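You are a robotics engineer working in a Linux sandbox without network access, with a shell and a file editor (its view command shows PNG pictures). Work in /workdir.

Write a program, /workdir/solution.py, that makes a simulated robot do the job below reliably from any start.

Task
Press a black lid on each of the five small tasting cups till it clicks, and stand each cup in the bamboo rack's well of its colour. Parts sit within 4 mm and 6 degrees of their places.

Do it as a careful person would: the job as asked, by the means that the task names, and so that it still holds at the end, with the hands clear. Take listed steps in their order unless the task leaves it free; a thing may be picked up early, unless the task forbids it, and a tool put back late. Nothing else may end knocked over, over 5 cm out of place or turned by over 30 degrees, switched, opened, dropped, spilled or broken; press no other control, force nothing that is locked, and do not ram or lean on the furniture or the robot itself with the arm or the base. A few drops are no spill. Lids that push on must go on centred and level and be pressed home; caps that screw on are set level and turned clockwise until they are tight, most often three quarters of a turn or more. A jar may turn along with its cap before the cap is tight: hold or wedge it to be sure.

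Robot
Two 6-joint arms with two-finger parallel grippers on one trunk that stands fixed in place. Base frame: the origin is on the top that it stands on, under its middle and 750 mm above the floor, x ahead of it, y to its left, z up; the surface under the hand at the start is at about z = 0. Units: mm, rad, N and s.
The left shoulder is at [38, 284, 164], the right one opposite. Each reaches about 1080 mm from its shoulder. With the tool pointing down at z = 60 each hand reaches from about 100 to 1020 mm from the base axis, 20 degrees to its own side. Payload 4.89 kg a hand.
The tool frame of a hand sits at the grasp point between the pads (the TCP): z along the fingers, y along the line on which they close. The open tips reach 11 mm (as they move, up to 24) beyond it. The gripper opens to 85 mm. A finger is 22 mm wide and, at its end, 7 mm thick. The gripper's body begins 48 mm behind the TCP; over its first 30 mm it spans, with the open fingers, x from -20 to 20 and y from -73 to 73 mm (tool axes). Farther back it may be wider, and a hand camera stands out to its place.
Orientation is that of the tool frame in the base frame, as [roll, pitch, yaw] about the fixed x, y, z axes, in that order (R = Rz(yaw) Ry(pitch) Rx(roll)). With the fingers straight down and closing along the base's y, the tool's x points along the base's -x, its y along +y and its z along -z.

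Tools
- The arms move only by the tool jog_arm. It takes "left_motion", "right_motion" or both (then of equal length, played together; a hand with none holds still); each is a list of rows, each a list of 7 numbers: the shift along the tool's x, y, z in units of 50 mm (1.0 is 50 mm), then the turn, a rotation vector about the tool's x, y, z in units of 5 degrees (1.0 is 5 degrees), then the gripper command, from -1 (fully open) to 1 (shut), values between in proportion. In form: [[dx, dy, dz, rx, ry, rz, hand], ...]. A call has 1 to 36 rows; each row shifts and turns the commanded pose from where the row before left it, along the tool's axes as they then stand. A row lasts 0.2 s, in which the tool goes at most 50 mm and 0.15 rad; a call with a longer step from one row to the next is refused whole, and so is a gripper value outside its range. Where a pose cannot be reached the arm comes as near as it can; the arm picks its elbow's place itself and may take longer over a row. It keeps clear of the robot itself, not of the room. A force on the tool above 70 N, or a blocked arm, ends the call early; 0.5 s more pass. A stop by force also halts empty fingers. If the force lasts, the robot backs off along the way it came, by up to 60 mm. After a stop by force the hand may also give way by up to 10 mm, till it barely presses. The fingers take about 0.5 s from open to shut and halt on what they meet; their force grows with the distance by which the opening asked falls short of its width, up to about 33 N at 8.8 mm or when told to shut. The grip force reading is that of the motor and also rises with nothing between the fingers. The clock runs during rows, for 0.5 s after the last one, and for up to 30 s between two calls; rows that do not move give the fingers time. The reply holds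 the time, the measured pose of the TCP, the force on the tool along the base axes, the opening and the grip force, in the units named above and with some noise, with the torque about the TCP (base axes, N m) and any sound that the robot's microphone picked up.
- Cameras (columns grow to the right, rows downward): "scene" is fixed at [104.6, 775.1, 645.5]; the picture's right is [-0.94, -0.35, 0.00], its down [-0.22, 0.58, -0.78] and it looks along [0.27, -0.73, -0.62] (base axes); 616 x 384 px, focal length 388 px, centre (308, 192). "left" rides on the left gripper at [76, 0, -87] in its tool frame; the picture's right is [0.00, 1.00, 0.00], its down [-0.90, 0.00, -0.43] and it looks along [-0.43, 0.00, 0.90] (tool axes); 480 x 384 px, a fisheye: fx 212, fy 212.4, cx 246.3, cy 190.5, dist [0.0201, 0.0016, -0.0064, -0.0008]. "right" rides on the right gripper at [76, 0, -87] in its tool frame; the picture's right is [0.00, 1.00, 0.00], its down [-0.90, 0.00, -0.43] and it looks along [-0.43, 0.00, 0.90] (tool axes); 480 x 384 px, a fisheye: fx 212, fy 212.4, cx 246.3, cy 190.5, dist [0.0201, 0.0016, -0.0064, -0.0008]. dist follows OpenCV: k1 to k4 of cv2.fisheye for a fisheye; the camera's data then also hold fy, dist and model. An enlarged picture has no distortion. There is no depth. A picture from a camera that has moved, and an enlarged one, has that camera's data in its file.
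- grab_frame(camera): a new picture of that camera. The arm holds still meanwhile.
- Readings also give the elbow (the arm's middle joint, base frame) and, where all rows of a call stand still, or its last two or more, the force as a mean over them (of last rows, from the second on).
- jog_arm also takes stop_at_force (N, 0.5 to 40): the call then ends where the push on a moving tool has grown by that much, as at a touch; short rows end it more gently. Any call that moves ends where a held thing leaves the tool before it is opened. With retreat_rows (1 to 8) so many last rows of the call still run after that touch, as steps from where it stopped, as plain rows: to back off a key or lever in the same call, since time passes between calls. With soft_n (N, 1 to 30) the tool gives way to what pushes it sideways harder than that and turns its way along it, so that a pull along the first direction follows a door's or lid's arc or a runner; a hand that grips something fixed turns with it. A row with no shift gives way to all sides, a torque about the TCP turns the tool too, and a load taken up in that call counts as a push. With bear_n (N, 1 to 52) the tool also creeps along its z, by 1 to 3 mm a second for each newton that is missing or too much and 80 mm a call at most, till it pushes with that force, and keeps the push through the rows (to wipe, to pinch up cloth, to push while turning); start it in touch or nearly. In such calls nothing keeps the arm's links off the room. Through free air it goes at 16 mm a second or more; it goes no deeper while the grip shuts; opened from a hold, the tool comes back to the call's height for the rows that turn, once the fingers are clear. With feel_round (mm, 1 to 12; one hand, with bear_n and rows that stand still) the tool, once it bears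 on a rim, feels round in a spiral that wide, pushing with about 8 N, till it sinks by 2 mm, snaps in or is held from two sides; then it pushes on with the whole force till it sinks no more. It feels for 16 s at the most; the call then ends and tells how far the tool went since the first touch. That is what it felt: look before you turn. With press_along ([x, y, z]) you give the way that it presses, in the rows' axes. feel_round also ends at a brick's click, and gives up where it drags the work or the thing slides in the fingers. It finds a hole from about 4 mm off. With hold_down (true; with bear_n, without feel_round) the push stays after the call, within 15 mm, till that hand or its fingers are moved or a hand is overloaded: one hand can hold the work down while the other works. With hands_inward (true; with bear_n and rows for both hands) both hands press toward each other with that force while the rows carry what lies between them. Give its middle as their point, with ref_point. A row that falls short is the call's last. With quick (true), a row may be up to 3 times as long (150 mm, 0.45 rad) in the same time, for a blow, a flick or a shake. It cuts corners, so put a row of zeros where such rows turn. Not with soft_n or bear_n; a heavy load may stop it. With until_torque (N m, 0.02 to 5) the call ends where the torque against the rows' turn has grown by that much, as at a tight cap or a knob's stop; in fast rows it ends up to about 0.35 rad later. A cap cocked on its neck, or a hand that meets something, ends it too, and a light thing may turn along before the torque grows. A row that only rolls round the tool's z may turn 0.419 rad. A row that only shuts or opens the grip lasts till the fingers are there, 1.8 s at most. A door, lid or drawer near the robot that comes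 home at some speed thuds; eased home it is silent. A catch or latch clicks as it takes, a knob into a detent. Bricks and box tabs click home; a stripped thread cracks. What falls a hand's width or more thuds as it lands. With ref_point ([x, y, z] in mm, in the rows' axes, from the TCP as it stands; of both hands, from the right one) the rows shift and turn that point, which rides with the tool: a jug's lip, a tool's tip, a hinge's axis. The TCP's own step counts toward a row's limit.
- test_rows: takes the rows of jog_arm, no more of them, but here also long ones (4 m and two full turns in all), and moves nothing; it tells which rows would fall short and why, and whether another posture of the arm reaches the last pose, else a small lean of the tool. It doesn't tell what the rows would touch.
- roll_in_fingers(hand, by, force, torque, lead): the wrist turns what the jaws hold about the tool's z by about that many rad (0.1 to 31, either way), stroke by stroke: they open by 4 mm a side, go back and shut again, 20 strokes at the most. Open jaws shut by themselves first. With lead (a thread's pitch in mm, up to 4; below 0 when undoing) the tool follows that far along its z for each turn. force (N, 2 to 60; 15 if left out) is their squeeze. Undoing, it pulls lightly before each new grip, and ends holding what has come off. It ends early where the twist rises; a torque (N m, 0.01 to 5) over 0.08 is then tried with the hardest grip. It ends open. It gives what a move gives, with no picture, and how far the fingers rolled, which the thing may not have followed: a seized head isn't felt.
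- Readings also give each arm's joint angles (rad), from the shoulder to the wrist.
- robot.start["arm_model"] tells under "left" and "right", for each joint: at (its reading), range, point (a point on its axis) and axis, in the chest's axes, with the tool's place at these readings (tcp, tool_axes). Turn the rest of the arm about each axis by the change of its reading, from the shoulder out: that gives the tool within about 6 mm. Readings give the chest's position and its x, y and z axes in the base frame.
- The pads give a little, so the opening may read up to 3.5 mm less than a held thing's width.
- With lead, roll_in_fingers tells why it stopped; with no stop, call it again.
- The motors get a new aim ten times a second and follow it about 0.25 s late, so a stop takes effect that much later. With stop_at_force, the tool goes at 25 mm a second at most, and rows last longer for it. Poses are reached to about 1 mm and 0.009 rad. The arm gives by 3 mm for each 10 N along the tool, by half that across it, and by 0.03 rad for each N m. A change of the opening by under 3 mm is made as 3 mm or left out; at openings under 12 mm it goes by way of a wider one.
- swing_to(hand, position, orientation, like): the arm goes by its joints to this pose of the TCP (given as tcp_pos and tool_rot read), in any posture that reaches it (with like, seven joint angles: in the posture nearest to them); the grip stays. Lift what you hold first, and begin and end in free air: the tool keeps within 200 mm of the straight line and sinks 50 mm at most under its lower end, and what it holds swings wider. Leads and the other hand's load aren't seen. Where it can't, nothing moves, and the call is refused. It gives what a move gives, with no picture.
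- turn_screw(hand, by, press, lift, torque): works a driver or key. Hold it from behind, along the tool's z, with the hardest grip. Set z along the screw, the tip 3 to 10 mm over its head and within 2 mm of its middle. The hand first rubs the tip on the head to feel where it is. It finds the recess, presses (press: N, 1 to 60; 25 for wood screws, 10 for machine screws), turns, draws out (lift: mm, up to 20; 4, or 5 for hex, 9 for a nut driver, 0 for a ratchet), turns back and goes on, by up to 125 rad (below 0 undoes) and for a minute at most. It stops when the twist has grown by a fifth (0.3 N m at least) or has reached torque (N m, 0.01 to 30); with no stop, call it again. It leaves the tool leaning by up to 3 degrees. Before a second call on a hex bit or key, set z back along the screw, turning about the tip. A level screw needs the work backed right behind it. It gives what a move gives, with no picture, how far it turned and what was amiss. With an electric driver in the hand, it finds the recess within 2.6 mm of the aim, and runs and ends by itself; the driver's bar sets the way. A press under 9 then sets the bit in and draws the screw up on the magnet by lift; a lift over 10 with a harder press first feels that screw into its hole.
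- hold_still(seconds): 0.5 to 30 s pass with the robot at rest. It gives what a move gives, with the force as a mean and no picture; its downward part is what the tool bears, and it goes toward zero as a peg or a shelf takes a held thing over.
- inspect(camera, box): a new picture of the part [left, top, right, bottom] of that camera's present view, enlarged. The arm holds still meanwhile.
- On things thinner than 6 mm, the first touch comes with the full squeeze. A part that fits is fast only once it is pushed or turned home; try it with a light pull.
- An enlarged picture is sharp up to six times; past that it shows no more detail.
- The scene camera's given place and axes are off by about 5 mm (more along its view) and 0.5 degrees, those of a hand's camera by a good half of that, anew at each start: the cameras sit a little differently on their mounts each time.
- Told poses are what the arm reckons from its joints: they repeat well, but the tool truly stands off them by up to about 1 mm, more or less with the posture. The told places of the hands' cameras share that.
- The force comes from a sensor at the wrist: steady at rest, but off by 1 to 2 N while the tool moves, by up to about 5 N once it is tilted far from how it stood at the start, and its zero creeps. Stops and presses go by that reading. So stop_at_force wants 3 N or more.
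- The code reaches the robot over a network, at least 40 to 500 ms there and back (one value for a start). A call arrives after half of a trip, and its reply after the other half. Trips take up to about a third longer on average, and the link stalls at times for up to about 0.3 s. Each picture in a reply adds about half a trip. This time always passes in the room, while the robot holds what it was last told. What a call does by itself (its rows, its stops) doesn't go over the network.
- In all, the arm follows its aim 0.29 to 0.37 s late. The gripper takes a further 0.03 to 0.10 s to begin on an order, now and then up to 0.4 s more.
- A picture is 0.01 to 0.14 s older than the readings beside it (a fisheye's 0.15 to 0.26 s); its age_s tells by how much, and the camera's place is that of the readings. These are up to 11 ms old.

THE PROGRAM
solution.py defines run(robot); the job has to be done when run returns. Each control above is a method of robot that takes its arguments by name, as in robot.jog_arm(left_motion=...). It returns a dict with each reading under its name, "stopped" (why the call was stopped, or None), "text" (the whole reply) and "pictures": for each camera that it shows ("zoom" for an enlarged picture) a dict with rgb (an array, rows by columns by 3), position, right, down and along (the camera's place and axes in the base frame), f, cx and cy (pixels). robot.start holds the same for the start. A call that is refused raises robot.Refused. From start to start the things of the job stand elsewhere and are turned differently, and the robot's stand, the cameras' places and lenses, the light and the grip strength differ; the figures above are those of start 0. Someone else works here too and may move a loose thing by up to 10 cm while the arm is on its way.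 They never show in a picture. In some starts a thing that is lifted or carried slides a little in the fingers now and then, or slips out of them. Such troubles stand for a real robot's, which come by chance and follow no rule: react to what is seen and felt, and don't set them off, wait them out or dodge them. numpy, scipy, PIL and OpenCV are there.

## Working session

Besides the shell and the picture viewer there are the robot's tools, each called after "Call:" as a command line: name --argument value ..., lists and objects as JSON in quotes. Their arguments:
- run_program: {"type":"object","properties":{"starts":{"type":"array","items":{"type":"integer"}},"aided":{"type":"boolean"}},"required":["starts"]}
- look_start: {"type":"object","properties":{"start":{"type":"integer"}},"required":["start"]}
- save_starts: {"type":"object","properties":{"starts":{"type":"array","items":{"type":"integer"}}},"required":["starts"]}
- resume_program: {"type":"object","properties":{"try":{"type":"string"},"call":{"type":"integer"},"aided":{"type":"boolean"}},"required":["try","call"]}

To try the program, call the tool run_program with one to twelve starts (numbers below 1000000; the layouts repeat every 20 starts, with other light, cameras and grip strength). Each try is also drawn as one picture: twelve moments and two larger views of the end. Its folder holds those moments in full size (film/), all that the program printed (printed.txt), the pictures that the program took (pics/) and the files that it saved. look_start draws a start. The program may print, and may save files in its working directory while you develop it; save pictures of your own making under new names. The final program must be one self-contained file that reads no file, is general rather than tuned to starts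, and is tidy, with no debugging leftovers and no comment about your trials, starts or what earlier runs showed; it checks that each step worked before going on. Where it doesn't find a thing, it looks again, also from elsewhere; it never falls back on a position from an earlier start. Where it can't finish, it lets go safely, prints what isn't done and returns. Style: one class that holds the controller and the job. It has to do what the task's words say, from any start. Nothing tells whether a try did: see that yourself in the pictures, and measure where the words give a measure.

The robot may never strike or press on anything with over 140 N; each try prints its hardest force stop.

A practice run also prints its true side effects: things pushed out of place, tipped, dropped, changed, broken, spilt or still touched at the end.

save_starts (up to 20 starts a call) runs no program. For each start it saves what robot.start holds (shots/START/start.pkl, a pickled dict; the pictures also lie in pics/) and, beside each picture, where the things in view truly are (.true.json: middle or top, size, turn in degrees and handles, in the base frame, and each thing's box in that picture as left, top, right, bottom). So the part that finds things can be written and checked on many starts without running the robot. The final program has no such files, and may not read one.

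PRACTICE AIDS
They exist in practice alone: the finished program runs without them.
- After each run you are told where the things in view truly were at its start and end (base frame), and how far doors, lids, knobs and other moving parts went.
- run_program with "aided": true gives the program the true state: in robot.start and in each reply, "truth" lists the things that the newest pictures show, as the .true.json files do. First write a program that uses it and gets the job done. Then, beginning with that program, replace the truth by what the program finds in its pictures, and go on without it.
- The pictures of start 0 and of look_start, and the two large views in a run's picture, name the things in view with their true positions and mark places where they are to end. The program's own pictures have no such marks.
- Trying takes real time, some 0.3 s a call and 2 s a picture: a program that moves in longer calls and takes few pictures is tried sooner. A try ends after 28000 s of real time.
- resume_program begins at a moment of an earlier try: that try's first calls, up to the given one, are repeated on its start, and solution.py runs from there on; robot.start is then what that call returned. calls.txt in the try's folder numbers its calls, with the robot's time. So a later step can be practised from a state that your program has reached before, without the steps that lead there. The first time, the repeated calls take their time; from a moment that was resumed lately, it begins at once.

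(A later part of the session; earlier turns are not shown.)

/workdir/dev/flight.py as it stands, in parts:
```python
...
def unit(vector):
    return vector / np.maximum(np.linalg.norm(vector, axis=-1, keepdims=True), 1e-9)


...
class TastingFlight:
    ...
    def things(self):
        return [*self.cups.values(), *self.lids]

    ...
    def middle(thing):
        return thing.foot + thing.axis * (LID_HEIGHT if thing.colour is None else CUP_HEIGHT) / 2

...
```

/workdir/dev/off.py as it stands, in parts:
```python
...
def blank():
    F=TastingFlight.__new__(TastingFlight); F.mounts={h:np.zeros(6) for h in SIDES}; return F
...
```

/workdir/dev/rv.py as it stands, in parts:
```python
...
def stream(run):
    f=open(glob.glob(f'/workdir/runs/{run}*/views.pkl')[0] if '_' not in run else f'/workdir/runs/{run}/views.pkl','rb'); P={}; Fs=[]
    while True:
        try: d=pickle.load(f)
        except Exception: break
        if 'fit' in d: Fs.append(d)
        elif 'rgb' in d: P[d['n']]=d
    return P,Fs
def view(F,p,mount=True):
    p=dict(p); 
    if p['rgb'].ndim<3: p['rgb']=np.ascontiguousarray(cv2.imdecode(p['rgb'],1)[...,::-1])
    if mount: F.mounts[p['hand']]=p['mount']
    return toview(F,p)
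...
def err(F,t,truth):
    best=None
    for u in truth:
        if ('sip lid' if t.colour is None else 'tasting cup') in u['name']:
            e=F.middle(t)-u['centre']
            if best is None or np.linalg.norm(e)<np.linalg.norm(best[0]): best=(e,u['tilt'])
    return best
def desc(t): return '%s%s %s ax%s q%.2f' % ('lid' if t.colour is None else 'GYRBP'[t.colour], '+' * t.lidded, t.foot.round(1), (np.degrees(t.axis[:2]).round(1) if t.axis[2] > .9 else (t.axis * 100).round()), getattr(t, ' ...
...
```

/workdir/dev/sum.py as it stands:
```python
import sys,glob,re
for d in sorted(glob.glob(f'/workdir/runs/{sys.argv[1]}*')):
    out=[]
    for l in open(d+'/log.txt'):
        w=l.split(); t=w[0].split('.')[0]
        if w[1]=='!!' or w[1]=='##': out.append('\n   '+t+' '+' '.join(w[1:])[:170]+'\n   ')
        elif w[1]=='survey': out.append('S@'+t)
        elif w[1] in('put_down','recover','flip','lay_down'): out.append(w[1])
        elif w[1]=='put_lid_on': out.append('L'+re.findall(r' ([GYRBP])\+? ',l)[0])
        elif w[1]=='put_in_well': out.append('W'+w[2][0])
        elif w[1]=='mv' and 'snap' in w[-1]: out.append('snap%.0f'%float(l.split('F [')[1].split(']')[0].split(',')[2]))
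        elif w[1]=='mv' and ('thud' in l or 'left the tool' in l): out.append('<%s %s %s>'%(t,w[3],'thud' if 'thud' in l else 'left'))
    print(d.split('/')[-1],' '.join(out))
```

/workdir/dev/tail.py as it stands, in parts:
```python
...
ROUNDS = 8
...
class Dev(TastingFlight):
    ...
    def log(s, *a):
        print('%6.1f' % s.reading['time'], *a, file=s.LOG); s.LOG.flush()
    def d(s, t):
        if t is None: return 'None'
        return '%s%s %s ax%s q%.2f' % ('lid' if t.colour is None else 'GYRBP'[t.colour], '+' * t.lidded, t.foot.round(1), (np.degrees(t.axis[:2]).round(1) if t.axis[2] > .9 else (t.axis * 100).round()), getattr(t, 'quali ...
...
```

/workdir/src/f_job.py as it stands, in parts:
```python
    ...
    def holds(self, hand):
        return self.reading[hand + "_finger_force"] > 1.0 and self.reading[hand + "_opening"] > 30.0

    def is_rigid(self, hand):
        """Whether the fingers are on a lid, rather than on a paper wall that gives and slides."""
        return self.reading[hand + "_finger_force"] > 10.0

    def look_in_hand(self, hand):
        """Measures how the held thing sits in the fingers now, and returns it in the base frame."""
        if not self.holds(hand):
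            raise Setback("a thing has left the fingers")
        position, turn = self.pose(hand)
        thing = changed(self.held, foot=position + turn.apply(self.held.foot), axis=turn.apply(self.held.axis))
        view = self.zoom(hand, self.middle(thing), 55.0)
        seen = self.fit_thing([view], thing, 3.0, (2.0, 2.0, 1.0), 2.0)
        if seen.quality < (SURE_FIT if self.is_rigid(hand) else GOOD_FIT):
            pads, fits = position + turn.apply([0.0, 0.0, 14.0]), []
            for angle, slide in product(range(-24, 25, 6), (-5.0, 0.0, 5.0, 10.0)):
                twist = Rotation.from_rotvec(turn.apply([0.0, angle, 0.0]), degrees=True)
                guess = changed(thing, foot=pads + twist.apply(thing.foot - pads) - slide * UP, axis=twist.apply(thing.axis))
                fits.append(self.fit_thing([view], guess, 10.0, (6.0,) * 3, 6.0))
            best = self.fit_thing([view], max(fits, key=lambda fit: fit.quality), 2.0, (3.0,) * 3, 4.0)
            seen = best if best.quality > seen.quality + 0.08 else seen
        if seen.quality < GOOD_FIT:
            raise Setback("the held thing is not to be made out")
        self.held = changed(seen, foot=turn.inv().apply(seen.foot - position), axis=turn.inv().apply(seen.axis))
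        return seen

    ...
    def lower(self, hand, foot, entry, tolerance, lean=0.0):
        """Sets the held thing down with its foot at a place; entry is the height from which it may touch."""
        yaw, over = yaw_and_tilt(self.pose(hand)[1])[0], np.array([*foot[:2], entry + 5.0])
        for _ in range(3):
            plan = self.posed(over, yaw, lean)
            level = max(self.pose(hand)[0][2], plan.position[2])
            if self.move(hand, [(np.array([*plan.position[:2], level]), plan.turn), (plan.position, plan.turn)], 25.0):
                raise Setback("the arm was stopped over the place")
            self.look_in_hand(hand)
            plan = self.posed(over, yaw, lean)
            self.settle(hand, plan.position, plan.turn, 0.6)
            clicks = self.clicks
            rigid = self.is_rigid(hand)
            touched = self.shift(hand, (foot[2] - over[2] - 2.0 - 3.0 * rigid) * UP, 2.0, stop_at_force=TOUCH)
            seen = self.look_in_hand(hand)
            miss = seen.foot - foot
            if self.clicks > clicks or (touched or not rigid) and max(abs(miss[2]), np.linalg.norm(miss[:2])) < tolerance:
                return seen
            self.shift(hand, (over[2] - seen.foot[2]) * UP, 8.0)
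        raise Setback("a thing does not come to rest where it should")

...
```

View /workdir/pics/a.png

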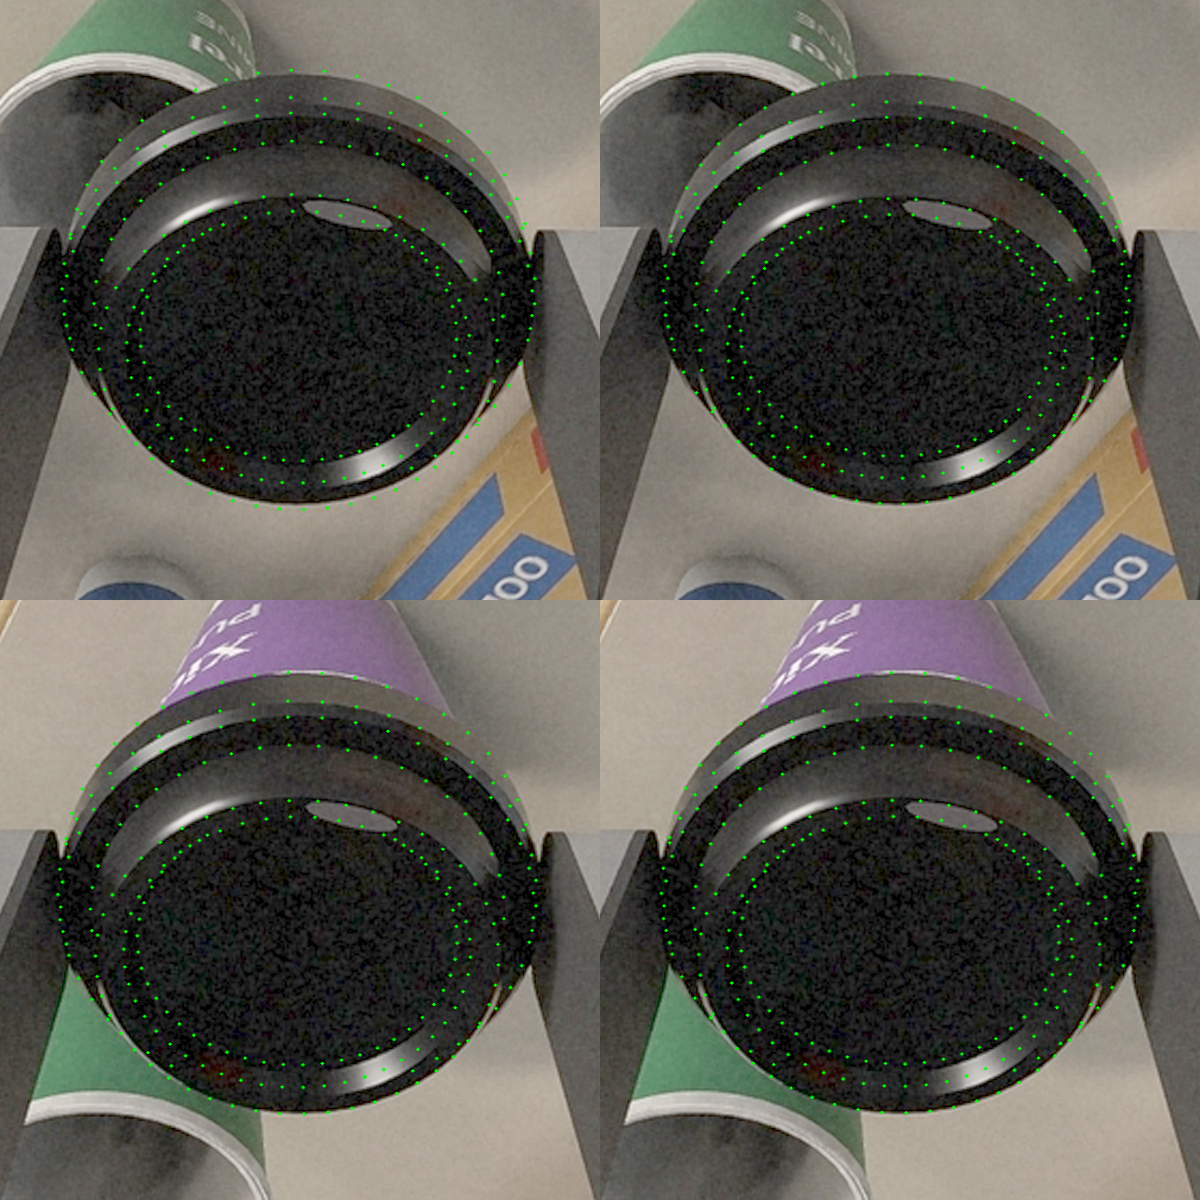

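```bash
cd /workdir/dev; cat > t17.py <<'E'
from rv import *
for run in sorted(glob.glob('/workdir/runs/'+sys.argv[1]+'_*')):
    run=run.split('/')[-1]; P,Fs=stream(run); F=blank(); done=set()
    for f in Fs:
        n=f['fit'][0] if f['fit'] else None
        if f['by']!='look_in_hand' or n in done or n is None: continue
        done.add(n); g=Record(**f['guess']); o=Record(**f['out'])
        e=err(F,g,P[n]['truth'])
        if e is None: continue
        lim=2.6 if g.colour is None or g.lidded else 4.5
        if np.linalg.norm(e[0])>lim or (abs(g.axis[2])>.9 and e[1]>3): print(run,n,'%.0f'%P[n]['time'],desc(g),'guess err',e[0].round(1),e[1],'->',err(F,o,P[n]['truth'])[0].round(1),'%.2f'%o.quality)
E
python3 t17.py '01[4567]'
```

```text
014_start0 44 172 Y [298.2 -95.4  19.8] ax[-0.4  1.8] q0.76 guess err [ 5.  -0.4  4.8] 9 -> [6.  0.3 4.5] 0.58
014_start0 45 179 Y [298.9 -94.6  17.8] ax[-0.5  2.8] q0.92 guess err [ 7.7 -0.1  0.8] 10 -> [ 4.6  1.2 -0.2] 0.84
014_start0 46 182 Y [297.7 -94.6  19.8] ax[0.1 0.8] q0.84 guess err [ 4.7  0.9 -0.2] 8 -> [ 4.6  1.5 -0.1] 0.89
014_start0 47 189 Y [298.2 -94.   10.1] ax[-0.2 -0.9] q0.89 guess err [ 6.1  1.5 -5.9] 5 -> [ 4.3  1.7 -4.8] 0.83
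014_start0 53 219 R [288.8 215.4  13.7] ax[0.1 0.4] q0.72 guess err [ 3.9 -0.4 -1.3] 4 -> [ 4.3 -0.7 -3. ] 0.72
014_start0 58 247 B [208.6 134.9   9.2] ax[0.  0.1] q0.82 guess err [ 1.6 -0.1 -4.8] 0 -> [ 2.  -0.1 -2.4] 0.87
014_start2 48 175 B [257.2 -75.4  19.3] ax[-0.2  0.1] q0.66 guess err [ 0.1 -3.4  1.3] 16 -> [ 0.9 -3.8  0.6] 0.59
014_start2 49 181 B [256.8 -75.2  15. ] ax[-0.2 -0.3] q0.59 guess err [ 0.7 -3.4 -3. ] 14 -> [ 1.2 -3.3 -0.2] 0.55
014_start2 50 185 B [256.8 -79.3  27.3] ax[1.  4.1] q0.67 guess err [ 1.3 -0.  -1.8] 4 -> [ 1.3 -0.  -1.8] 0.00
015_start11 121 447 B [381.6 137.   53.1] ax[-86.  49.  11.] q0.81 guess err [ 1.  -1.1 13.6] 84 -> [ 1.  -1.1 13.6] 0.00
015_start11 122 453 B [356.4 151.  123. ] ax[ 2.  -0.6] q0.51 guess err [-1.5  0.7  1. ] 5 -> [ 0.5 -1.3 -3.2] 0.61
015_start11 123 457 B [355.8 151.2  21.3] ax[ 1.8 -0.5] q0.88 guess err [-1.2 -4.1 -5.7] 6 -> [-0.9 -5.8 -5.5] 0.87
015_start11 124 464 B [356.2 151.4   9.3] ax[ 1.1 -0.5] q0.87 guess err [-1.1 -5.8 -5.7] 8 -> [-1.1 -6.2 -5.4] 0.85
015_start4 54 206 R [285.7 215.2   6.9] ax[ 0.1 -0.4] q0.78 guess err [ 5.8  1.  -7.1] 8 -> [ 6.3  0.7 -7.6] 0.80
015_start4 55 209 R [285.8 215.   20.8] ax[ 0.2 -0.2] q0.80 guess err [ 6.9  0.8 -8.2] 8 -> [ 6.7  0.1 -7.9] 0.76
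015_start4 56 213 R [286.4 215.6   7. ] ax[-0.1  0.8] q0.76 guess err [ 6.4  0.  -8. ] 8 -> [ 6.3  0.3 -8.5] 0.75
015_start4 57 217 R [286.3 214.7  21. ] ax[0.1 0.5] q0.75 guess err [ 6.3  0.  -8. ] 8 -> [ 6.4 -0.4 -7.8] 0.81
015_start4 58 221 R [285.6 215.3   7. ] ax[-0.   1.5] q0.81 guess err [ 6.6  0.1 -8. ] 8 -> [ 7.  -0.  -8.1] 0.80
015_start4 59 222 R [286.1 215.4  21.4] ax[0.  1.1] q0.80 guess err [ 7.1 -0.  -7.6] 8 -> [ 6.8 -0.2 -7.2] 0.80
015_start4 60 222 R [285.9 214.9  21.8] ax[-0.1  1.5] q0.80 guess err [ 6.8 -0.2 -7.2] 8 -> [ 6.8  0.1 -7.2] 0.82
015_start4 61 225 R [285.6 215.3  96.6] ax[-0.1  1.2] q0.82 guess err [ 6.5  0.9 -7.4] 8 -> [ 6.2  2.1 -7.1] 0.70
015_start4 62 227 R [286.3 215.2  21.2] ax[-0.1 -0.5] q0.70 guess err [ 6.3  3.  -7.8] 7 -> [ 6.7  2.3 -8.6] 0.78
015_start4 63 231 R [285.8 214.7   7.9] ax[-0.   0.7] q0.78 guess err [ 6.8  2.2 -8.1] 8 -> [ 6.8  2.5 -8.2] 0.78
015_start4 64 234 R [286.1 215.7  21.2] ax[-0.1  0.1] q0.78 guess err [ 6.1  1.7 -7.8] 8 -> [ 6.4  1.7 -8.1] 0.76
015_start4 65 241 R [285.9 214.9   7.1] ax[-0.   0.8] q0.76 guess err [ 6.9  2.3 -8.9] 8 -> [ 6.6  2.3 -8.3] 0.78
015_start4 66 244 R [285.4 214.8  20.8] ax[-0.  0.] q0.78 guess err [ 6.4  1.8 -8.2] 8 -> [ 6.4  1.6 -8.5] 0.78
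015_start4 67 248 R [286.3 215.1   7.2] ax[-0.2  0.4] q0.78 guess err [ 6.1  1.4 -7.9] 8 -> [ 6.1  1.8 -7.9] 0.83
016_start19 45 173 Y [308.9  50.9  28.4] ax[-99.  -1.  12.] q0.66 guess err [ 1.1 -0.4 -4.6] 82 -> [ 1.1 -0.1 -4.7] 0.68
017_start10 68 281 lid [ 278.6 -263.5   82.4] ax[-0.2 -1.2] q0.56 guess err [ 2.6  1.3 -1.1] 1 -> [ 2.9  0.8 -0.9] 0.63
017_start9 114 489 lid [275.2  66.5  69. ] ax[ 0.1 -0.1] q0.63 guess err [ 0.2 -1.5 -2.5] 1 -> [ 0.3 -1.9 -2.5] 0.60
017_start9 115 494 lid [275.   66.1  81.3] ax[ 0.3 -0.3] q0.60 guess err [ 1.1 -2.  -2.2] 1 -> [ 1.2 -1.7 -2.5] 0.54
017_start9 116 500 lid [274.6  66.6  68.8] ax[0.  0.3] q0.54 guess err [ 0.6 -1.4 -2.7] 1 -> [ 0.5 -1.5 -2.3] 0.57
017_start9 117 506 lid [274.8  66.8  81. ] ax[ 0.3 -0. ] q0.57 guess err [ 0.8 -1.2 -2.5] 1 -> [ 0.5 -1.1 -2.5] 0.56
017_start9 119 514 lid [274.7  66.7  80.5] ax[ 0.6 -0.4] q0.57 guess err [ 0.7 -1.4 -3. ] 1 -> [ 0.6 -1.1 -3.2] 0.59
017_start9 121 521 lid [347.2 143.8 117.4] ax[ 0.  -0.2] q0.55 guess err [ 1.2 -0.2 -3.1] 1 -> [ 0.6 -0.1 -2.3] 0.69
```

```bash
cd /workdir; python3 dev/sum.py '01[2345]' | cut -c1-260; grep -h -B3 -A3 'left the tool' runs/01[2345]*/log.txt | grep -v 'mv . grip' | cut -c1-230 | head -40
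```

```text
012_start1 S@9 
   206 !! pick the fingers did not close on the thing pic 42 ['R [232.7 102.9 12.1] ax[-0.1 0.1] q0.79']
    recover S@215 <366 grip left> put_down <405 grip left> 
   405 !! pick the fingers did not close on the thing pic 81 ['B [223.9 -65.3 12.4] ax[0.6 0.1] q0.82']
    recover S@414 put_down LB 
   622 !! lower a thing does not come to rest where it should pic 126 ['lid [ 347.4 -217.9 78.6] ax[-0.2 -1.2] q0.63', 'lid [ 347.6 -217.8 78.1] ax[-0.3 -2.3] q0.57', 'lid [ 347
    recover put_down 
   622 !! put_down there is no room to put a thing down pic 127 []
    snap-0
013_start1 S@9 put_down 
   237 !! look a thing is not where it was pic 49 ['B [217.6 -61.1 12.7] ax[0.7 0. ] q0.14', 'B [217.2 -56.4 12.6] ax[ 0.8 -0. ] q0.16']
    recover S@247 LP snap21 LY snap8 LG snap20 LR snap14 LB snap19 WG WY WR WB WP S@861
014_start0 S@8 <153 grip left> put_down put_down <232 grip left> put_down LR snap20 LG snap22 LY snap15 LB 
   389 !! pick the arm was stopped on its way pic 83 []
    recover S@396 LB snap17 LP snap15 WG WY WR WB WP S@734
014_start11 S@7 put_down 
   164 !! put_down there is no room to put a thing down pic 41 []
    recover put_down 
   164 !! put_down there is no room to put a thing down pic 42 []
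    S@180 put_down 
   303 !! put_down there is no room to put a thing down pic 76 []
    recover put_down 
   303 !! put_down there is no room to put a thing down pic 77 []
    S@319 put_down 
   439 !! put_down there is no room to put a thing down pic 111 []
    recover put_down 
   439 !! put_down there is no room to put a thing down pic 112 []
   
014_start14 S@7 put_down 
   171 !! put_down there is no room to put a thing down pic 45 []
    recover put_down 
   171 !! put_down there is no room to put a thing down pic 46 []
    S@189 put_down 
   322 !! put_down there is no room to put a thing down pic 85 []
    recover put_down 
   322 !! put_down there is no room to put a thing down pic 86 []
    S@338 put_down 
   459 !! put_down there is no room to put a thing down pic 120 []
    recover put_down 
   459 !! put_down there is no room to put a thing down pic 121 []
   
014_start2 S@7 put_down <161 grip left> put_down 
   165 !! put_down there is no room to put a thing down pic 46 []
    recover put_down 
   185 !! look_in_hand the held thing is not to be made out pic 50 ['B [261.5 -60.5 34.4] ax[ -2.6 -23.2] q0.42', 'B [251.7 -62.8 27.9] ax[ 0.1 -22.3] q0.32', 'B [257.5 -79.2 28
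    S@197 put_down LR snap14 LY snap12 LB snap10 LG snap19 LP <521 f left> 
   521 !! lower the arm was stopped over the place pic 125 []
    recover 
   521 !! look_in_hand a thing has left the fingers pic 125 []
    S@531 snap13 WG WY WR WB WP
015_start11 S@7 put_down put_down 
   188 !! look_in_hand the held thing is not to be made out pic 49 ['B [379. 138.9 36.3] ax[-75. 42. 50.] q0.00', 'B [379. 138.9 31.3] ax[-75. 42. 50.] q0.00', 'B [385.7 134.8 6
    recover 
   188 !! look_in_hand the held thing is not to be made out pic 50 ['B [379. 138.9 36.3] ax[-75. 42. 50.] q0.00', 'B [379. 138.9 31.3] ax[-75. 42. 50.] q0.00', 'B [386.7 135.7 6
    S@201 put_down 
   315 !! look_in_hand the held thing is not to be made out pic 85 ['B [378.6 138.3 36.2] ax[-75. 43. 50.] q0.00', 'B [378.6 138.3 31.2] ax[-75. 43. 50.] q0.00', 'B [384.7 129.5
    recover 
   315 !! look_in_hand the held thing is not to be made out pic 86 ['B [378.6 138.3 36.2] ax[-75. 43. 50.] q0.00', 'B [378.6 138.3 31.2] ax[-75. 43. 50.] q0.00', 'B [383.7 132.5
    S@329 put_down LP snap12 LB 
   519 !! look a thing is not where it was pic 138 ['lid [400.7 241.3 12.2] ax[0.5 0.1] q0.06', 'lid [409.6 263.2 12.3] ax[0.5 0.1] q0.09']
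    recover S@527 LY snap21 LB snap20 LG snap20 LR snap16 WG WY WR WB WP S@972
015_start14 S@7 LR snap22 LG snap11 LB snap21 LY snap17 S@355 put_down 
   577 !! lower the arm did not reach its place pic 136 ['P [295.2 244.5 32.5] ax[-78. -44. 45.] q0.34', 'P [294. 248.3 24.3] ax[-74. -47. 49.] q0.33', 'P [295.2 247.9 44.3] ax[
    recover put_down S@610 
   786 !! pick the fingers met something on their way down pic 196 ['P [293.3 246.2 30.9] ax[-86. -50. 12.] q0.82']
    recover S@794 
   979 !! pick the fingers met something on their way down pic 252 ['P [293.1 246.3 30.9] ax[-86. -50. 12.] q0.81']
    recover S@987 
   1194 !! pick the fingers met something on their way down pic 310 ['P [292.9 246.1 30.8] ax[-86. -50. 12.] q0.86']
    recover
015_start19 S@7 put_down 
   183 !! lower a thing does not come to rest where it should pic 49 ['Y [308. 51.1 26.9] ax[-99. -1. 15.] q0.77']
    recover put_down S@206 put_down 
   310 !! look_in_hand the held thing is not to be made out pic 90 ['Y [317.3 48.8 35.6] ax[-87. -1. 50.] q0.00', 'Y [317.3 48.8 30.6] ax[-87. -1. 50.] q0.00', 'Y [323.8 49.7 60
    recover 
   310 !! look_in_hand the held thing is not to be made out pic 91 ['Y [317.3 48.8 35.6] ax[-87. -1. 50.] q0.00', 'Y [317.3 48.8 30.6] ax[-87. -1. 50.] q0.00', 'Y [325.8 52.2 62
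    S@324 put_down 
   429 !! look_in_hand the held thing is not to be made out pic 126 ['Y [316.4 49.1 35.6] ax[-86. -2. 50.] q0.00', 'Y [316.4 49.1 30.6] ax[-86. -2. 50.] q0.00', 'Y [322.2 56.4 6
    recover 
   429 !! look_in_hand the held thing is not to be made out pic 127 ['Y [316.4 49.1 35.6] ax[-86. -2. 50.] q0.00', 'Y [316.4 49.1 30.6] ax[-86. -2. 50.] q0.00', 'Y [319.2 57.5 6
    S@443 put_down 
   553 !! look_in_hand the held thing is not to be made out pic 162 ['Y [317.4 51. 34.5] ax[-86. -1. 50.] q0.00', 'Y [317.4 51. 29.5] ax[-86. -1. 50.] q0.00', 'Y [325.4 55.3 63.
    recover 
   553 !! look_in_hand the held thing is not to be made out pic 163 ['Y [317.4 51. 34.5] ax[-86. -1. 50.] q0.00', 'Y [317.4 51. 29.5] ax[-86. -1. 50.] q0.00', 'Y [325.4 56.1 63.
    S@566 put_down 
   675 !! look_in_hand the held thing is not to be made out pic 198 ['Y [316.2 50. 36.1] ax[-86. 1. 50.] q0.00', 'Y [316.2 50. 31.1] ax[-86. 1. 50.] q0.00', 'Y [324.2 56. 63.9] 
    recover 
   675 !! look_in_hand the held thing is not to be made out pic 199 ['Y [316.2 50. 36.1] ax[-86. 1. 50.] q0.00', 'Y [316.2 50. 31.1] ax[-86. 1. 50.] q0.00', 'Y [325. 55.9 63.9] 
   
015_start4 S@8 put_down put_down 
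   222 !! lower a thing does not come to rest where it should pic 58 ['R [286. 215.4 6.9] ax[0. 1.] q0.80']
    recover put_down 
   249 !! lower a thing does not come to rest where it should pic 67 ['R [286.2 215.7 7.1] ax[-0.1 0.2] q0.83']
    S@259 LB snap16 LR snap14 LY snap10 LP snap14 LG snap14 WG WY WR WB WP S@730
 352.4    choose left (array([232.3, 102.8,  81. ]), array([-0., -0.]), 'room 25.3')
 357.9    look p77 R [232.5 103.2  12.5] ax[-0.1 -0.1] q0.74 err[1.5 0.1 0.5] t0 [74] 
 363.3      mv l f [232.7, 103.3, 81.5] F [0.7, -0.2, 0.9] op 66.0 ask 66.0 0.0  
 368.3 put_down left
 368.3    choose left (array([256.7,  41.3,  81.1]), array([-15.,  -0.]), 'room 23.2')
 371.1 lower left [256.6  41.3  12. ] 15.0 4.0
--
 393.3    choose right (array([224.8, -65.4,  81.1]), array([-0., -0.]), 'room 24.0')
 398.3    look p81 B [223.9 -65.3  12.4] ax[0.6 0.1] q0.82 err[-1.8 -0.3  0.4] t0 [82] 
 403.7      mv r f [224.4, -65.0, 81.2] F [-0.4, -0.1, 0.7] op 66.0 ask 66.0 0.1  
 405.8 !! pick the fingers did not close on the thing pic 81 ['B [223.9 -65.3  12.4] ax[0.6 0.1] q0.82']
 405.8 recover
--
 147.0    look p40 Y [ 522.2 -239.5    1.4] ax[-0.1  0. ] q0.81 err[-0.8  0.5  1.4] t0 [81] 
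 149.1    look p41 Y [ 522.1 -239.7    1.7] ax[-0.1  0.1] q0.76 err[-0.9  0.4  1.7] t0 [76] 
 151.8      mv r f [521.9, -239.2, 70.4] F [-0.2, -0.3, 0.1] op 65.9 ask 66.0 0.1  
 156.8 put_down right
 156.8    choose right (array([298. , -94.8,  80.6]), array([-0.,  0.]), 'room 24.7')
--
 225.0    look p55 B [179.5 216.1  12.4] ax[0.8 0.6] q0.82 err[-0.1 -0.5  0.4] t0 [82] 
 227.1    look p56 B [179.4 216.5  12.2] ax[0.9 0.4] q0.72 err[-0.1 -0.3  0.2] t0 [72] 
 231.0      mv l f [181.0, 217.7, 81.7] F [0.0, 0.2, 0.1] op 65.9 ask 66.0 0.0  
 236.2 put_down left
 236.2    choose left (array([208.9, 135.3,  81.3]), array([-0., -1.]), 'room 33.8')
--
 154.5    look p45 B [209.5   6.1  16.9] ax[-99.  -9.  14.] q0.59 err[-0.   0.1 -0.5] t83 [59] 
 156.7    look p46 B [209.3   6.1  17.6] ax[-99.  -9.  14.] q0.61 err[-0.3  0.1  0. ] t83 [61] 
 160.0      mv l f [179.3, 3.5, 33.6] F [-0.5, -0.2, -0.7] op 58.0 ask 59.0 0.0  
 165.0 put_down left
 165.0    choose left None
--
 519.0    look_in_hand p124 lid [308.  70. 117.] ax[-0.8  0.5] q0.77 err[-0.1  0.1 -0.5] t0 [77] lid [-0.4  0.1 21.6] ax[   2.    0. -100.] q0.77
 519.0    look p125 P [256.3  84.1  12. ] ax[-0.3 -0.1] q0.82 err[ 0.1  0.  -0. ] t0 [82] 
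 519.0 lower left [256.3  84.1  72. ] 75.9579247543057 2.2
 521.2      mv l f [255.9, 83.7, 102.6] F [0.0, -0.4, -0.7] op 53.3 ask 53.5 0.0 stopped in row 7 (left hand): the held thing left the tool;  
 521.2 !! lower the arm was stopped over the place pic 125 []
 521.2 recover
 521.2 !! look_in_hand a thing has left the fingers pic 125 []
```

```bash
cd /workdir; python3 - <<'E'
import re
p='src/f_job.py'; s=open(p).read()
s=s.replace('''            seen = best if best.quality > seen.quality + 0.08 else seen
''','''            seen = best if best.quality > seen.quality + 0.08 else seen
        if not self.is_rigid(hand):
            ray = self.middle(seen) - view.position
            seen.foot += unit(ray) * (np.linalg.norm(self.middle(thing) - view.position) - np.linalg.norm(ray))
''')
s=s.replace('''            if self.clicks > clicks or (touched or not rigid) and max(abs(miss[2]), np.linalg.norm(miss[:2])) < tolerance:
''','''            seated = max(miss[2], -0.5 * miss[2], np.linalg.norm(miss[:2])) < tolerance
            if self.clicks > clicks or seated and (touched or not rigid):
''')
open(p,'w').write(s)
E
cat > dev/inj.py <<'E'

# ---- injected drops
DROP_P, DROP_MAX = 0.22, 5
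def inj_move(s, hand, poses, step=40.0, **o):
    if not hasattr(s, 'rng'): s.rng = np.random.default_rng(int(s.robot.start['pictures']['left']['rgb'].sum()) + SEED); s.drops = 0
    rows = s.rows(hand, poses, step)
    if s.held and s.held.hand == hand and not o and len(rows) >= 3 and s.drops < DROP_MAX and s.holds(hand) and s.rng.random() < DROP_P and WHICH(s.held):
        k = int(s.rng.integers(0, min(len(rows), 30))); g = rows[0][6]; op = 1 - 2 * (s.reading[hand + '_opening'] + 7) / 85
        rows = rows[:k] + [r[:6] + [op] for r in (rows[k:] + [[0.] * 7] * 2)[:2]] + [[0.] * 6 + [op]] * 2 + [[0.] * 6 + [g]] * 4
        s.reading = s.robot.jog_arm(**{hand + '_motion': rows[:36]}); s.drops += 1
        s.log('## drop', s.d(s.held)[:4], s.reading[hand + '_tcp_pos'], s.reading.get('heard'), s.reading[hand + '_opening']); s.EV.append('drop')
        return True
    return plain_move(s, hand, poses, step, **o)
plain_move = Dev.move; Dev.move = inj_move
def inj_survey(s):
    s.seen_truth = {}
    try: plain_survey(s)
    finally:
        T = list(s.seen_truth.values())
        odd = [t for t in T if t['tilt'] > 2 or (round(t['centre'][2]) not in (19, 20, 44, 50, 77, 78, 79, 80, 84))]
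        if odd: s.log('## odd', ' | '.join('%s %s t%s' % (t['name'].split()[0][:3], np.round(t['centre']).astype(int), t['tilt']) for t in odd))
        s.log('## found', len(s.cups), len(s.lids), sum(c.lidded for c in s.cups.values()), [s.d(t) for t in s.things() if not t.resting])
plain_survey = Dev.survey; Dev.survey = inj_survey
def inj_picture(s, hand, box):
    v = plain_picture(s, hand, box)
    for t in s.truth:
        if 'sip lid' in t['name'] or 'tasting cup' in t['name']: s.seen_truth[(t['name'], tuple(np.round(np.array(t['centre']) / 4)))] = t
    return v
plain_picture = Dev.picture; Dev.picture = inj_picture
SEED = 0; ROUNDS = 12
WHICH = lambda t: True
E
cat dev/build.py; cat dev/tail.py dev/inj.py > dev/tail_inj.py; python3 dev/build.py dev/tail_inj.py; python3 -c "import solution"
```

```text
import glob,sys
def source():
    parts=sorted(glob.glob('/workdir/src/[a-z]_*.py'))
    txt=[open(p).read().rstrip('\n')+'\n' for p in parts]
    out=txt[0]
    if 'class TastingFlight' not in out: out+='\n\nclass TastingFlight:\n'
    for t in txt[1:]: out+='\n'+t
    return out
if __name__=='__main__':
    s=source()
    open('/workdir/dev/flight.py','w').write(s)
    for tail in sys.argv[1:]: s+='\n\n'+open(tail).read()
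    open('/workdir/solution.py','w').write(s)
```

Call:
run_program --starts '[13,15,16,18]' --aided true

```text
start 13: the program ran to its end; ended at 1304 s after 784 calls; force stops 0; side effects: none; picture: runs/018_start13/film.png
truly, at the start (base frame, mm): green tasting cup middle [294.0, 136.0, 44.0], turned -149.0 degrees; yellow tasting cup middle [233.0, -212.0, 44.0], turned 18.0 degrees; red tasting cup middle [289.0, 229.0, 44.0], turned -156.0 degrees; blue tasting cup middle [344.0, -95.0, 44.0], turned 27.0 degrees; purple tasting cup middle [235.0, -46.0, 44.0], turned 74.0 degrees; small sip lid middle [381.0, 301.0, 20.0], turned -13.0 degrees; small sip lid middle [504.0, 247.0, 20.0], turned 97.0 degrees; small sip lid middle [309.0, -339.0, 20.0], turned -105.0 degrees; small sip lid middle [441.0, -286.0, 20.0], turned -76.0 degrees; small sip lid middle [274.0, 337.0, 20.0], turned -109.0 degrees; cup lid middle [820.0, 366.0, 153.0], turned 21.0 degrees; sip flap middle [830.0, 340.0, 162.0], turned to 0.0 degrees (shut 0.0, open 184.0); tasting flight leaflet middle [668.0, 19.0, 133.0], turned -89.0 degrees; bamboo tasting rack middle [458.0, -26.0, 25.0], turned -90.0 degrees; cup lid middle [819.0, -298.0, 153.0], turned 0.0 degrees; sip flap middle [819.0, -326.0, 162.0], turned to 0.0 degrees (shut 0.0, open 184.0)
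truly, at the end (base frame, mm): green tasting cup middle [467.0, 127.0, 50.0], turned 136.0 degrees; yellow tasting cup middle [467.0, 50.0, 50.0], turned 90.0 degrees; red tasting cup middle [467.0, -26.0, 50.0], turned -170.0 degrees; blue tasting cup middle [467.0, -101.0, 50.0], turned -2.0 degrees; purple tasting cup middle [468.0, -177.0, 50.0], turned 79.0 degrees; small sip lid middle [467.0, 127.0, 84.0], turned -104.0 degrees; small sip lid middle [468.0, -177.0, 84.0], turned 127.0 degrees; small sip lid middle [467.0, 50.0, 84.0], turned -76.0 degrees; small sip lid middle [467.0, -101.0, 84.0], turned -93.0 degrees; small sip lid middle [467.0, -26.0, 84.0], turned -109.0 degrees; cup lid middle [820.0, 366.0, 153.0], turned 21.0 degrees; sip flap middle [819.0, -326.0, 162.0], turned to 0.0 degrees (shut 0.0, open 184.0); sip flap middle [830.0, 340.0, 162.0], turned to 0.0 degrees (shut 0.0, open 184.0); cup lid middle [819.0, -298.0, 153.0], turned 0.0 degrees; water jug middle [565.0, -660.0, 95.0], turned -90.0 degrees; paper cup middle [290.0, -570.0, 75.0], turned -105.0 degrees
truly, parts that move: sip flap turns from 0 (shut) to 184 (open) degrees: 0 at the start, 0 to 0 on the way, 0 at the end; sip flap turns from 0 (shut) to 184 (open) degrees: 0 at the start, 0 to 0 on the way, 0 at the end; sip flap turns from 0 (shut) to 184 (open) degrees: 0 at the start, 0 to 0 on the way, 0 at the end; sip flap turns from 0 (shut) to 184 (open) degrees: 0 at the start, 0 to 0 on the way, 0 at the end; sip flap turns from 0 (shut) to 184 (open) degrees: 0 at the start, 0 to 0 on the way, 0 at the end; sip flap turns from 0 (shut) to 184 (open) degrees: 0 at the start, 0 to 0 on the way, 0 at the end
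Looking again: the arm was stopped over the place
Looking again: a thing slipped as it was lifted
Looking again: a thing slipped as it was lifted
Looking again: the arm was stopped on its way
Looking again: a thing slipped as it was lifted
All five cups are lidded and in their wells.

start 15: the program ran to its end; ended at 2370 s after 1618 calls; force stops 0; side effects: none; picture: runs/018_start15/film.png
truly, at the start (base frame, mm): green tasting cup middle [256.0, -238.0, 44.0], turned 146.0 degrees; yellow tasting cup middle [231.0, 7.0, 44.0], turned 60.0 degrees; red tasting cup middle [312.0, 344.0, 44.0], turned -61.0 degrees; blue tasting cup middle [311.0, 160.0, 44.0], turned -11.0 degrees; purple tasting cup middle [264.0, -146.0, 44.0], turned -37.0 degrees; small sip lid middle [422.0, 289.0, 20.0], turned 112.0 degrees; small sip lid middle [516.0, 304.0, 20.0], turned -123.0 degrees; small sip lid middle [328.0, -331.0, 20.0], turned -120.0 degrees; small sip lid middle [491.0, -296.0, 20.0], turned -134.0 degrees; small sip lid middle [302.0, 238.0, 20.0], turned 83.0 degrees; sip flap middle [816.0, -363.0, 162.0], turned to 0.0 degrees (shut 0.0, open 184.0); cup lid middle [820.0, -336.0, 153.0], turned -8.0 degrees; sip flap middle [834.0, -209.0, 162.0], turned to 0.0 degrees (shut 0.0, open 184.0); cup lid middle [836.0, -181.0, 153.0], turned -4.0 degrees; paper cup middle [820.0, -336.0, 75.0], turned -8.0 degrees; tasting flight leaflet middle [663.0, -26.0, 133.0], turned -89.0 degrees
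truly, at the end (base frame, mm): green tasting cup middle [468.0, 126.0, 50.0], turned -154.0 degrees; yellow tasting cup middle [256.0, 10.0, 44.0], turned 78.0 degrees; red tasting cup middle [341.0, -16.0, 36.0], turned -157.0 degrees; blue tasting cup middle [468.0, -103.0, 50.0], turned 64.0 degrees; purple tasting cup middle [468.0, -178.0, 50.0], turned -96.0 degrees; small sip lid middle [321.0, 11.0, 41.0], turned -4.0 degrees; small sip lid middle [280.0, 52.0, 20.0], turned -69.0 degrees; small sip lid middle [468.0, 126.0, 84.0], turned -45.0 degrees; small sip lid middle [468.0, -178.0, 84.0], turned -147.0 degrees; small sip lid middle [468.0, -103.0, 84.0], turned -173.0 degrees; sip flap middle [816.0, -363.0, 162.0], turned to 0.0 degrees (shut 0.0, open 184.0); cup lid middle [820.0, -336.0, 153.0], turned -8.0 degrees; cup lid middle [826.0, 390.0, 153.0], turned 15.0 degrees; sip flap middle [833.0, 363.0, 162.0], turned to 0.0 degrees (shut 0.0, open 184.0); water jug middle [565.0, -660.0, 95.0], turned -90.0 degrees; paper cup middle [290.0, -570.0, 75.0], turned -105.0 degrees
truly, parts that move: sip flap turns from 0 (shut) to 184 (open) degrees: 0 at the start, 0 to 0 on the way, 0 at the end; sip flap turns from 0 (shut) to 184 (open) degrees: 0 at the start, 0 to 0 on the way, 0 at the end; sip flap turns from 0 (shut) to 184 (open) degrees: 0 at the start, 0 to 0 on the way, 0 at the end; sip flap turns from 0 (shut) to 184 (open) degrees: 0 at the start, 0 to 0 on the way, 0 at the end; sip flap turns from 0 (shut) to 184 (open) degrees: 0 at the start, 0 to 0 on the way, 0 at the end; sip flap turns from 0 (shut) to 184 (open) degrees: 0 at the start, 0 to 0 on the way, 0 at the end; sip flap turns from 0 (shut) to 184 (open) degrees: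 0 at the start, 0 to 0 on the way, 0 at the end
Looking again: the arm was stopped over the place
Looking again: a thing slipped as it was lifted
Looking again: the arm was stopped over the place
Looking again: not all cups and lids are found
Looking again: not all cups and lids are found
Looking again: a thing slipped as it was lifted
Looking again: the arm was stopped over the place
Looking again: a thing is not where it was
Not done: the cup for well 2 from the left has no lid pressed on; the cup for well 3 from the left was not found

start 16: the program ran to its end; ended at 2511 s after 1505 calls; force stops 0; side effects: jug was pushed out of place; picture: runs/018_start16/film.png
truly, at the start (base frame, mm): green tasting cup middle [332.0, -5.0, 44.0], turned 7.0 degrees; yellow tasting cup middle [264.0, -238.0, 44.0], turned 118.0 degrees; red tasting cup middle [302.0, 107.0, 44.0], turned 58.0 degrees; blue tasting cup middle [349.0, -154.0, 44.0], turned -117.0 degrees; purple tasting cup middle [231.0, 143.0, 44.0], turned -24.0 degrees; small sip lid middle [391.0, 324.0, 20.0], turned -65.0 degrees; small sip lid middle [522.0, 248.0, 20.0], turned 17.0 degrees; small sip lid middle [342.0, -362.0, 20.0], turned -64.0 degrees; small sip lid middle [455.0, -294.0, 20.0], turned 145.0 degrees; small sip lid middle [263.0, 269.0, 20.0], turned 48.0 degrees; tasting flight leaflet middle [667.0, -61.0, 133.0], turned -91.0 degrees; bamboo tasting rack middle [458.0, -26.0, 25.0], turned -90.0 degrees; cup lid middle [841.0, -278.0, 153.0], turned 2.0 degrees; sip flap middle [842.0, -306.0, 162.0], turned to 0.0 degrees (shut 0.0, open 184.0); cream work board middle [388.0, -26.0, 6.0], turned -90.0 degrees; sip flap middle [849.0, -122.0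, 162.0], turned to 0.0 degrees (shut 0.0, open 184.0)
truly, at the end (base frame, mm): green tasting cup middle [467.0, 127.0, 50.0], turned -8.0 degrees; yellow tasting cup middle [263.0, -238.0, 44.0], turned 118.0 degrees; red tasting cup middle [467.0, -26.0, 50.0], turned 148.0 degrees; blue tasting cup middle [467.0, -101.0, 50.0], turned -132.0 degrees; purple tasting cup middle [468.0, -177.0, 50.0], turned 95.0 degrees; small sip lid middle [467.0, -26.0, 84.0], turned 99.0 degrees; small sip lid middle [467.0, 127.0, 84.0], turned 47.0 degrees; small sip lid middle [333.0, -198.0, 20.0], turned -93.0 degrees; small sip lid middle [467.0, -101.0, 84.0], turned 39.0 degrees; small sip lid middle [468.0, -177.0, 84.0], turned -133.0 degrees; sip flap middle [818.0, 382.0, 162.0], turned to 0.0 degrees (shut 0.0, open 184.0); cup lid middle [829.0, 407.0, 153.0], turned -25.0 degrees; cup lid middle [804.0, 265.0, 153.0], turned -11.0 degrees; sip flap middle [798.0, 238.0, 162.0], turned to 0.0 degrees (shut 0.0, open 184.0); sip flap middle [842.0, -306.0, 162.0], turned to 0.0 degrees (shut 0.0, open 184.0); water jug middle [542.0, -668.0, 95.0], turned -126.0 degrees
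truly, parts that move: sip flap turns from 0 (shut) to 184 (open) degrees: 0 at the start, 0 to 0 on the way, 0 at the end; sip flap turns from 0 (shut) to 184 (open) degrees: 0 at the start, 0 to 0 on the way, 0 at the end; sip flap turns from 0 (shut) to 184 (open) degrees: 0 at the start, 0 to 0 on the way, 0 at the end; sip flap turns from 0 (shut) to 184 (open) degrees: 0 at the start, 0 to 0 on the way, 0 at the end; sip flap turns from 0 (shut) to 184 (open) degrees: 0 at the start, 0 to 0 on the way, 0 at the end; sip flap turns from 0 (shut) to 184 (open) degrees: 0 at the start, 0 to 0 on the way, 0 at the end; sip flap turns from 0 (shut) to 184 (open) degrees: 0 at the start, 0 to 0 on the way, 0 at the end
Looking again: the arm was stopped on its way
Looking again: the arm was stopped on its way
Looking again: the arm was stopped on its way
Looking again: the arm was stopped on its way
Looking again: the arm was stopped over the place
Looking again: not all cups and lids are found
Looking again: not all cups and lids are found
Not done: the cup for well 2 from the left has no lid pressed on

start 18: the program ran to its end; ended at 1903 s after 1200 calls; force stops 0; side effects: none; picture: runs/018_start18/film.png
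truly, at the start (base frame, mm): green tasting cup middle [312.0, 33.0, 44.0], turned -114.0 degrees; yellow tasting cup middle [250.0, -208.0, 44.0], turned -164.0 degrees; red tasting cup middle [225.0, 75.0, 44.0], turned -21.0 degrees; blue tasting cup middle [232.0, -86.0, 44.0], turned 169.0 degrees; purple tasting cup middle [315.0, 151.0, 44.0], turned -139.0 degrees; small sip lid middle [408.0, 244.0, 20.0], turned -90.0 degrees; small sip lid middle [515.0, 294.0, 20.0], turned -134.0 degrees; small sip lid middle [355.0, -313.0, 20.0], turned 50.0 degrees; small sip lid middle [470.0, -353.0, 20.0], turned 34.0 degrees; small sip lid middle [313.0, 350.0, 20.0], turned -163.0 degrees; tasting flight leaflet middle [673.0, -44.0, 133.0], turned -89.0 degrees; sip flap middle [833.0, 334.0, 162.0], turned to 0.0 degrees (shut 0.0, open 184.0); cup lid middle [830.0, 361.0, 153.0], turned 5.0 degrees; bamboo tasting rack middle [458.0, -26.0, 25.0], turned -90.0 degrees; cup lid middle [844.0, 167.0, 153.0], turned -8.0 degrees; sip flap middle [840.0, 140.0, 162.0], turned to 0.0 degrees (shut 0.0, open 184.0)
truly, at the end (base frame, mm): green tasting cup middle [467.0, 126.0, 50.0], turned -100.0 degrees; yellow tasting cup middle [467.0, 50.0, 50.0], turned 136.0 degrees; red tasting cup middle [467.0, -27.0, 50.0], turned 2.0 degrees; blue tasting cup middle [468.0, -102.0, 50.0], turned 46.0 degrees; purple tasting cup middle [468.0, -178.0, 50.0], turned 174.0 degrees; small sip lid middle [468.0, -178.0, 84.0], turned 180.0 degrees; small sip lid middle [468.0, -102.0, 84.0], turned 2.0 degrees; small sip lid middle [467.0, 50.0, 84.0], turned -97.0 degrees; small sip lid middle [467.0, -27.0, 84.0], turned 81.0 degrees; small sip lid middle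 [467.0, 126.0, 84.0], turned -177.0 degrees; cup lid middle [830.0, 361.0, 153.0], turned 5.0 degrees; sip flap middle [833.0, 334.0, 162.0], turned to 0.0 degrees (shut 0.0, open 184.0); water jug middle [565.0, -660.0, 95.0], turned -90.0 degrees; sip flap middle [849.0, -336.0, 162.0], turned to 0.0 degrees (shut 0.0, open 184.0); cup lid middle [850.0, -308.0, 153.0], turned -3.0 degrees; paper cup middle [290.0, -570.0, 75.0], turned -105.0 degrees
truly, parts that move: sip flap turns from 0 (shut) to 184 (open) degrees: 0 at the start, 0 to 0 on the way, 0 at the end; sip flap turns from 0 (shut) to 184 (open) degrees: 0 at the start, 0 to 0 on the way, 0 at the end; sip flap turns from 0 (shut) to 184 (open) degrees: 0 at the start, 0 to 0 on the way, 0 at the end; sip flap turns from 0 (shut) to 184 (open) degrees: 0 at the start, 0 to 0 on the way, 0 at the end; sip flap turns from 0 (shut) to 184 (open) degrees: 0 at the start, 0 to 0 on the way, 0 at the end; sip flap turns from 0 (shut) to 184 (open) degrees: 0 at the start, 0 to 0 on the way, 0 at the end; sip flap turns from 0 (shut) to 184 (open) degrees: 0 at the start, 0 to 0 on the way, 0 at the end
Looking again: the arm was stopped over the place
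Looking again: a thing slipped as it was lifted
Looking again: the arm was stopped on its way
Looking again: the arm was stopped over the place
Looking again: a thing is not where it was
Looking again: the arm was stopped on its way
Looking again: a thing slipped as it was lifted
Looking again: the arm was stopped on its way
Looking again: the arm was stopped on its way
All five cups are lidded and in their wells.
```

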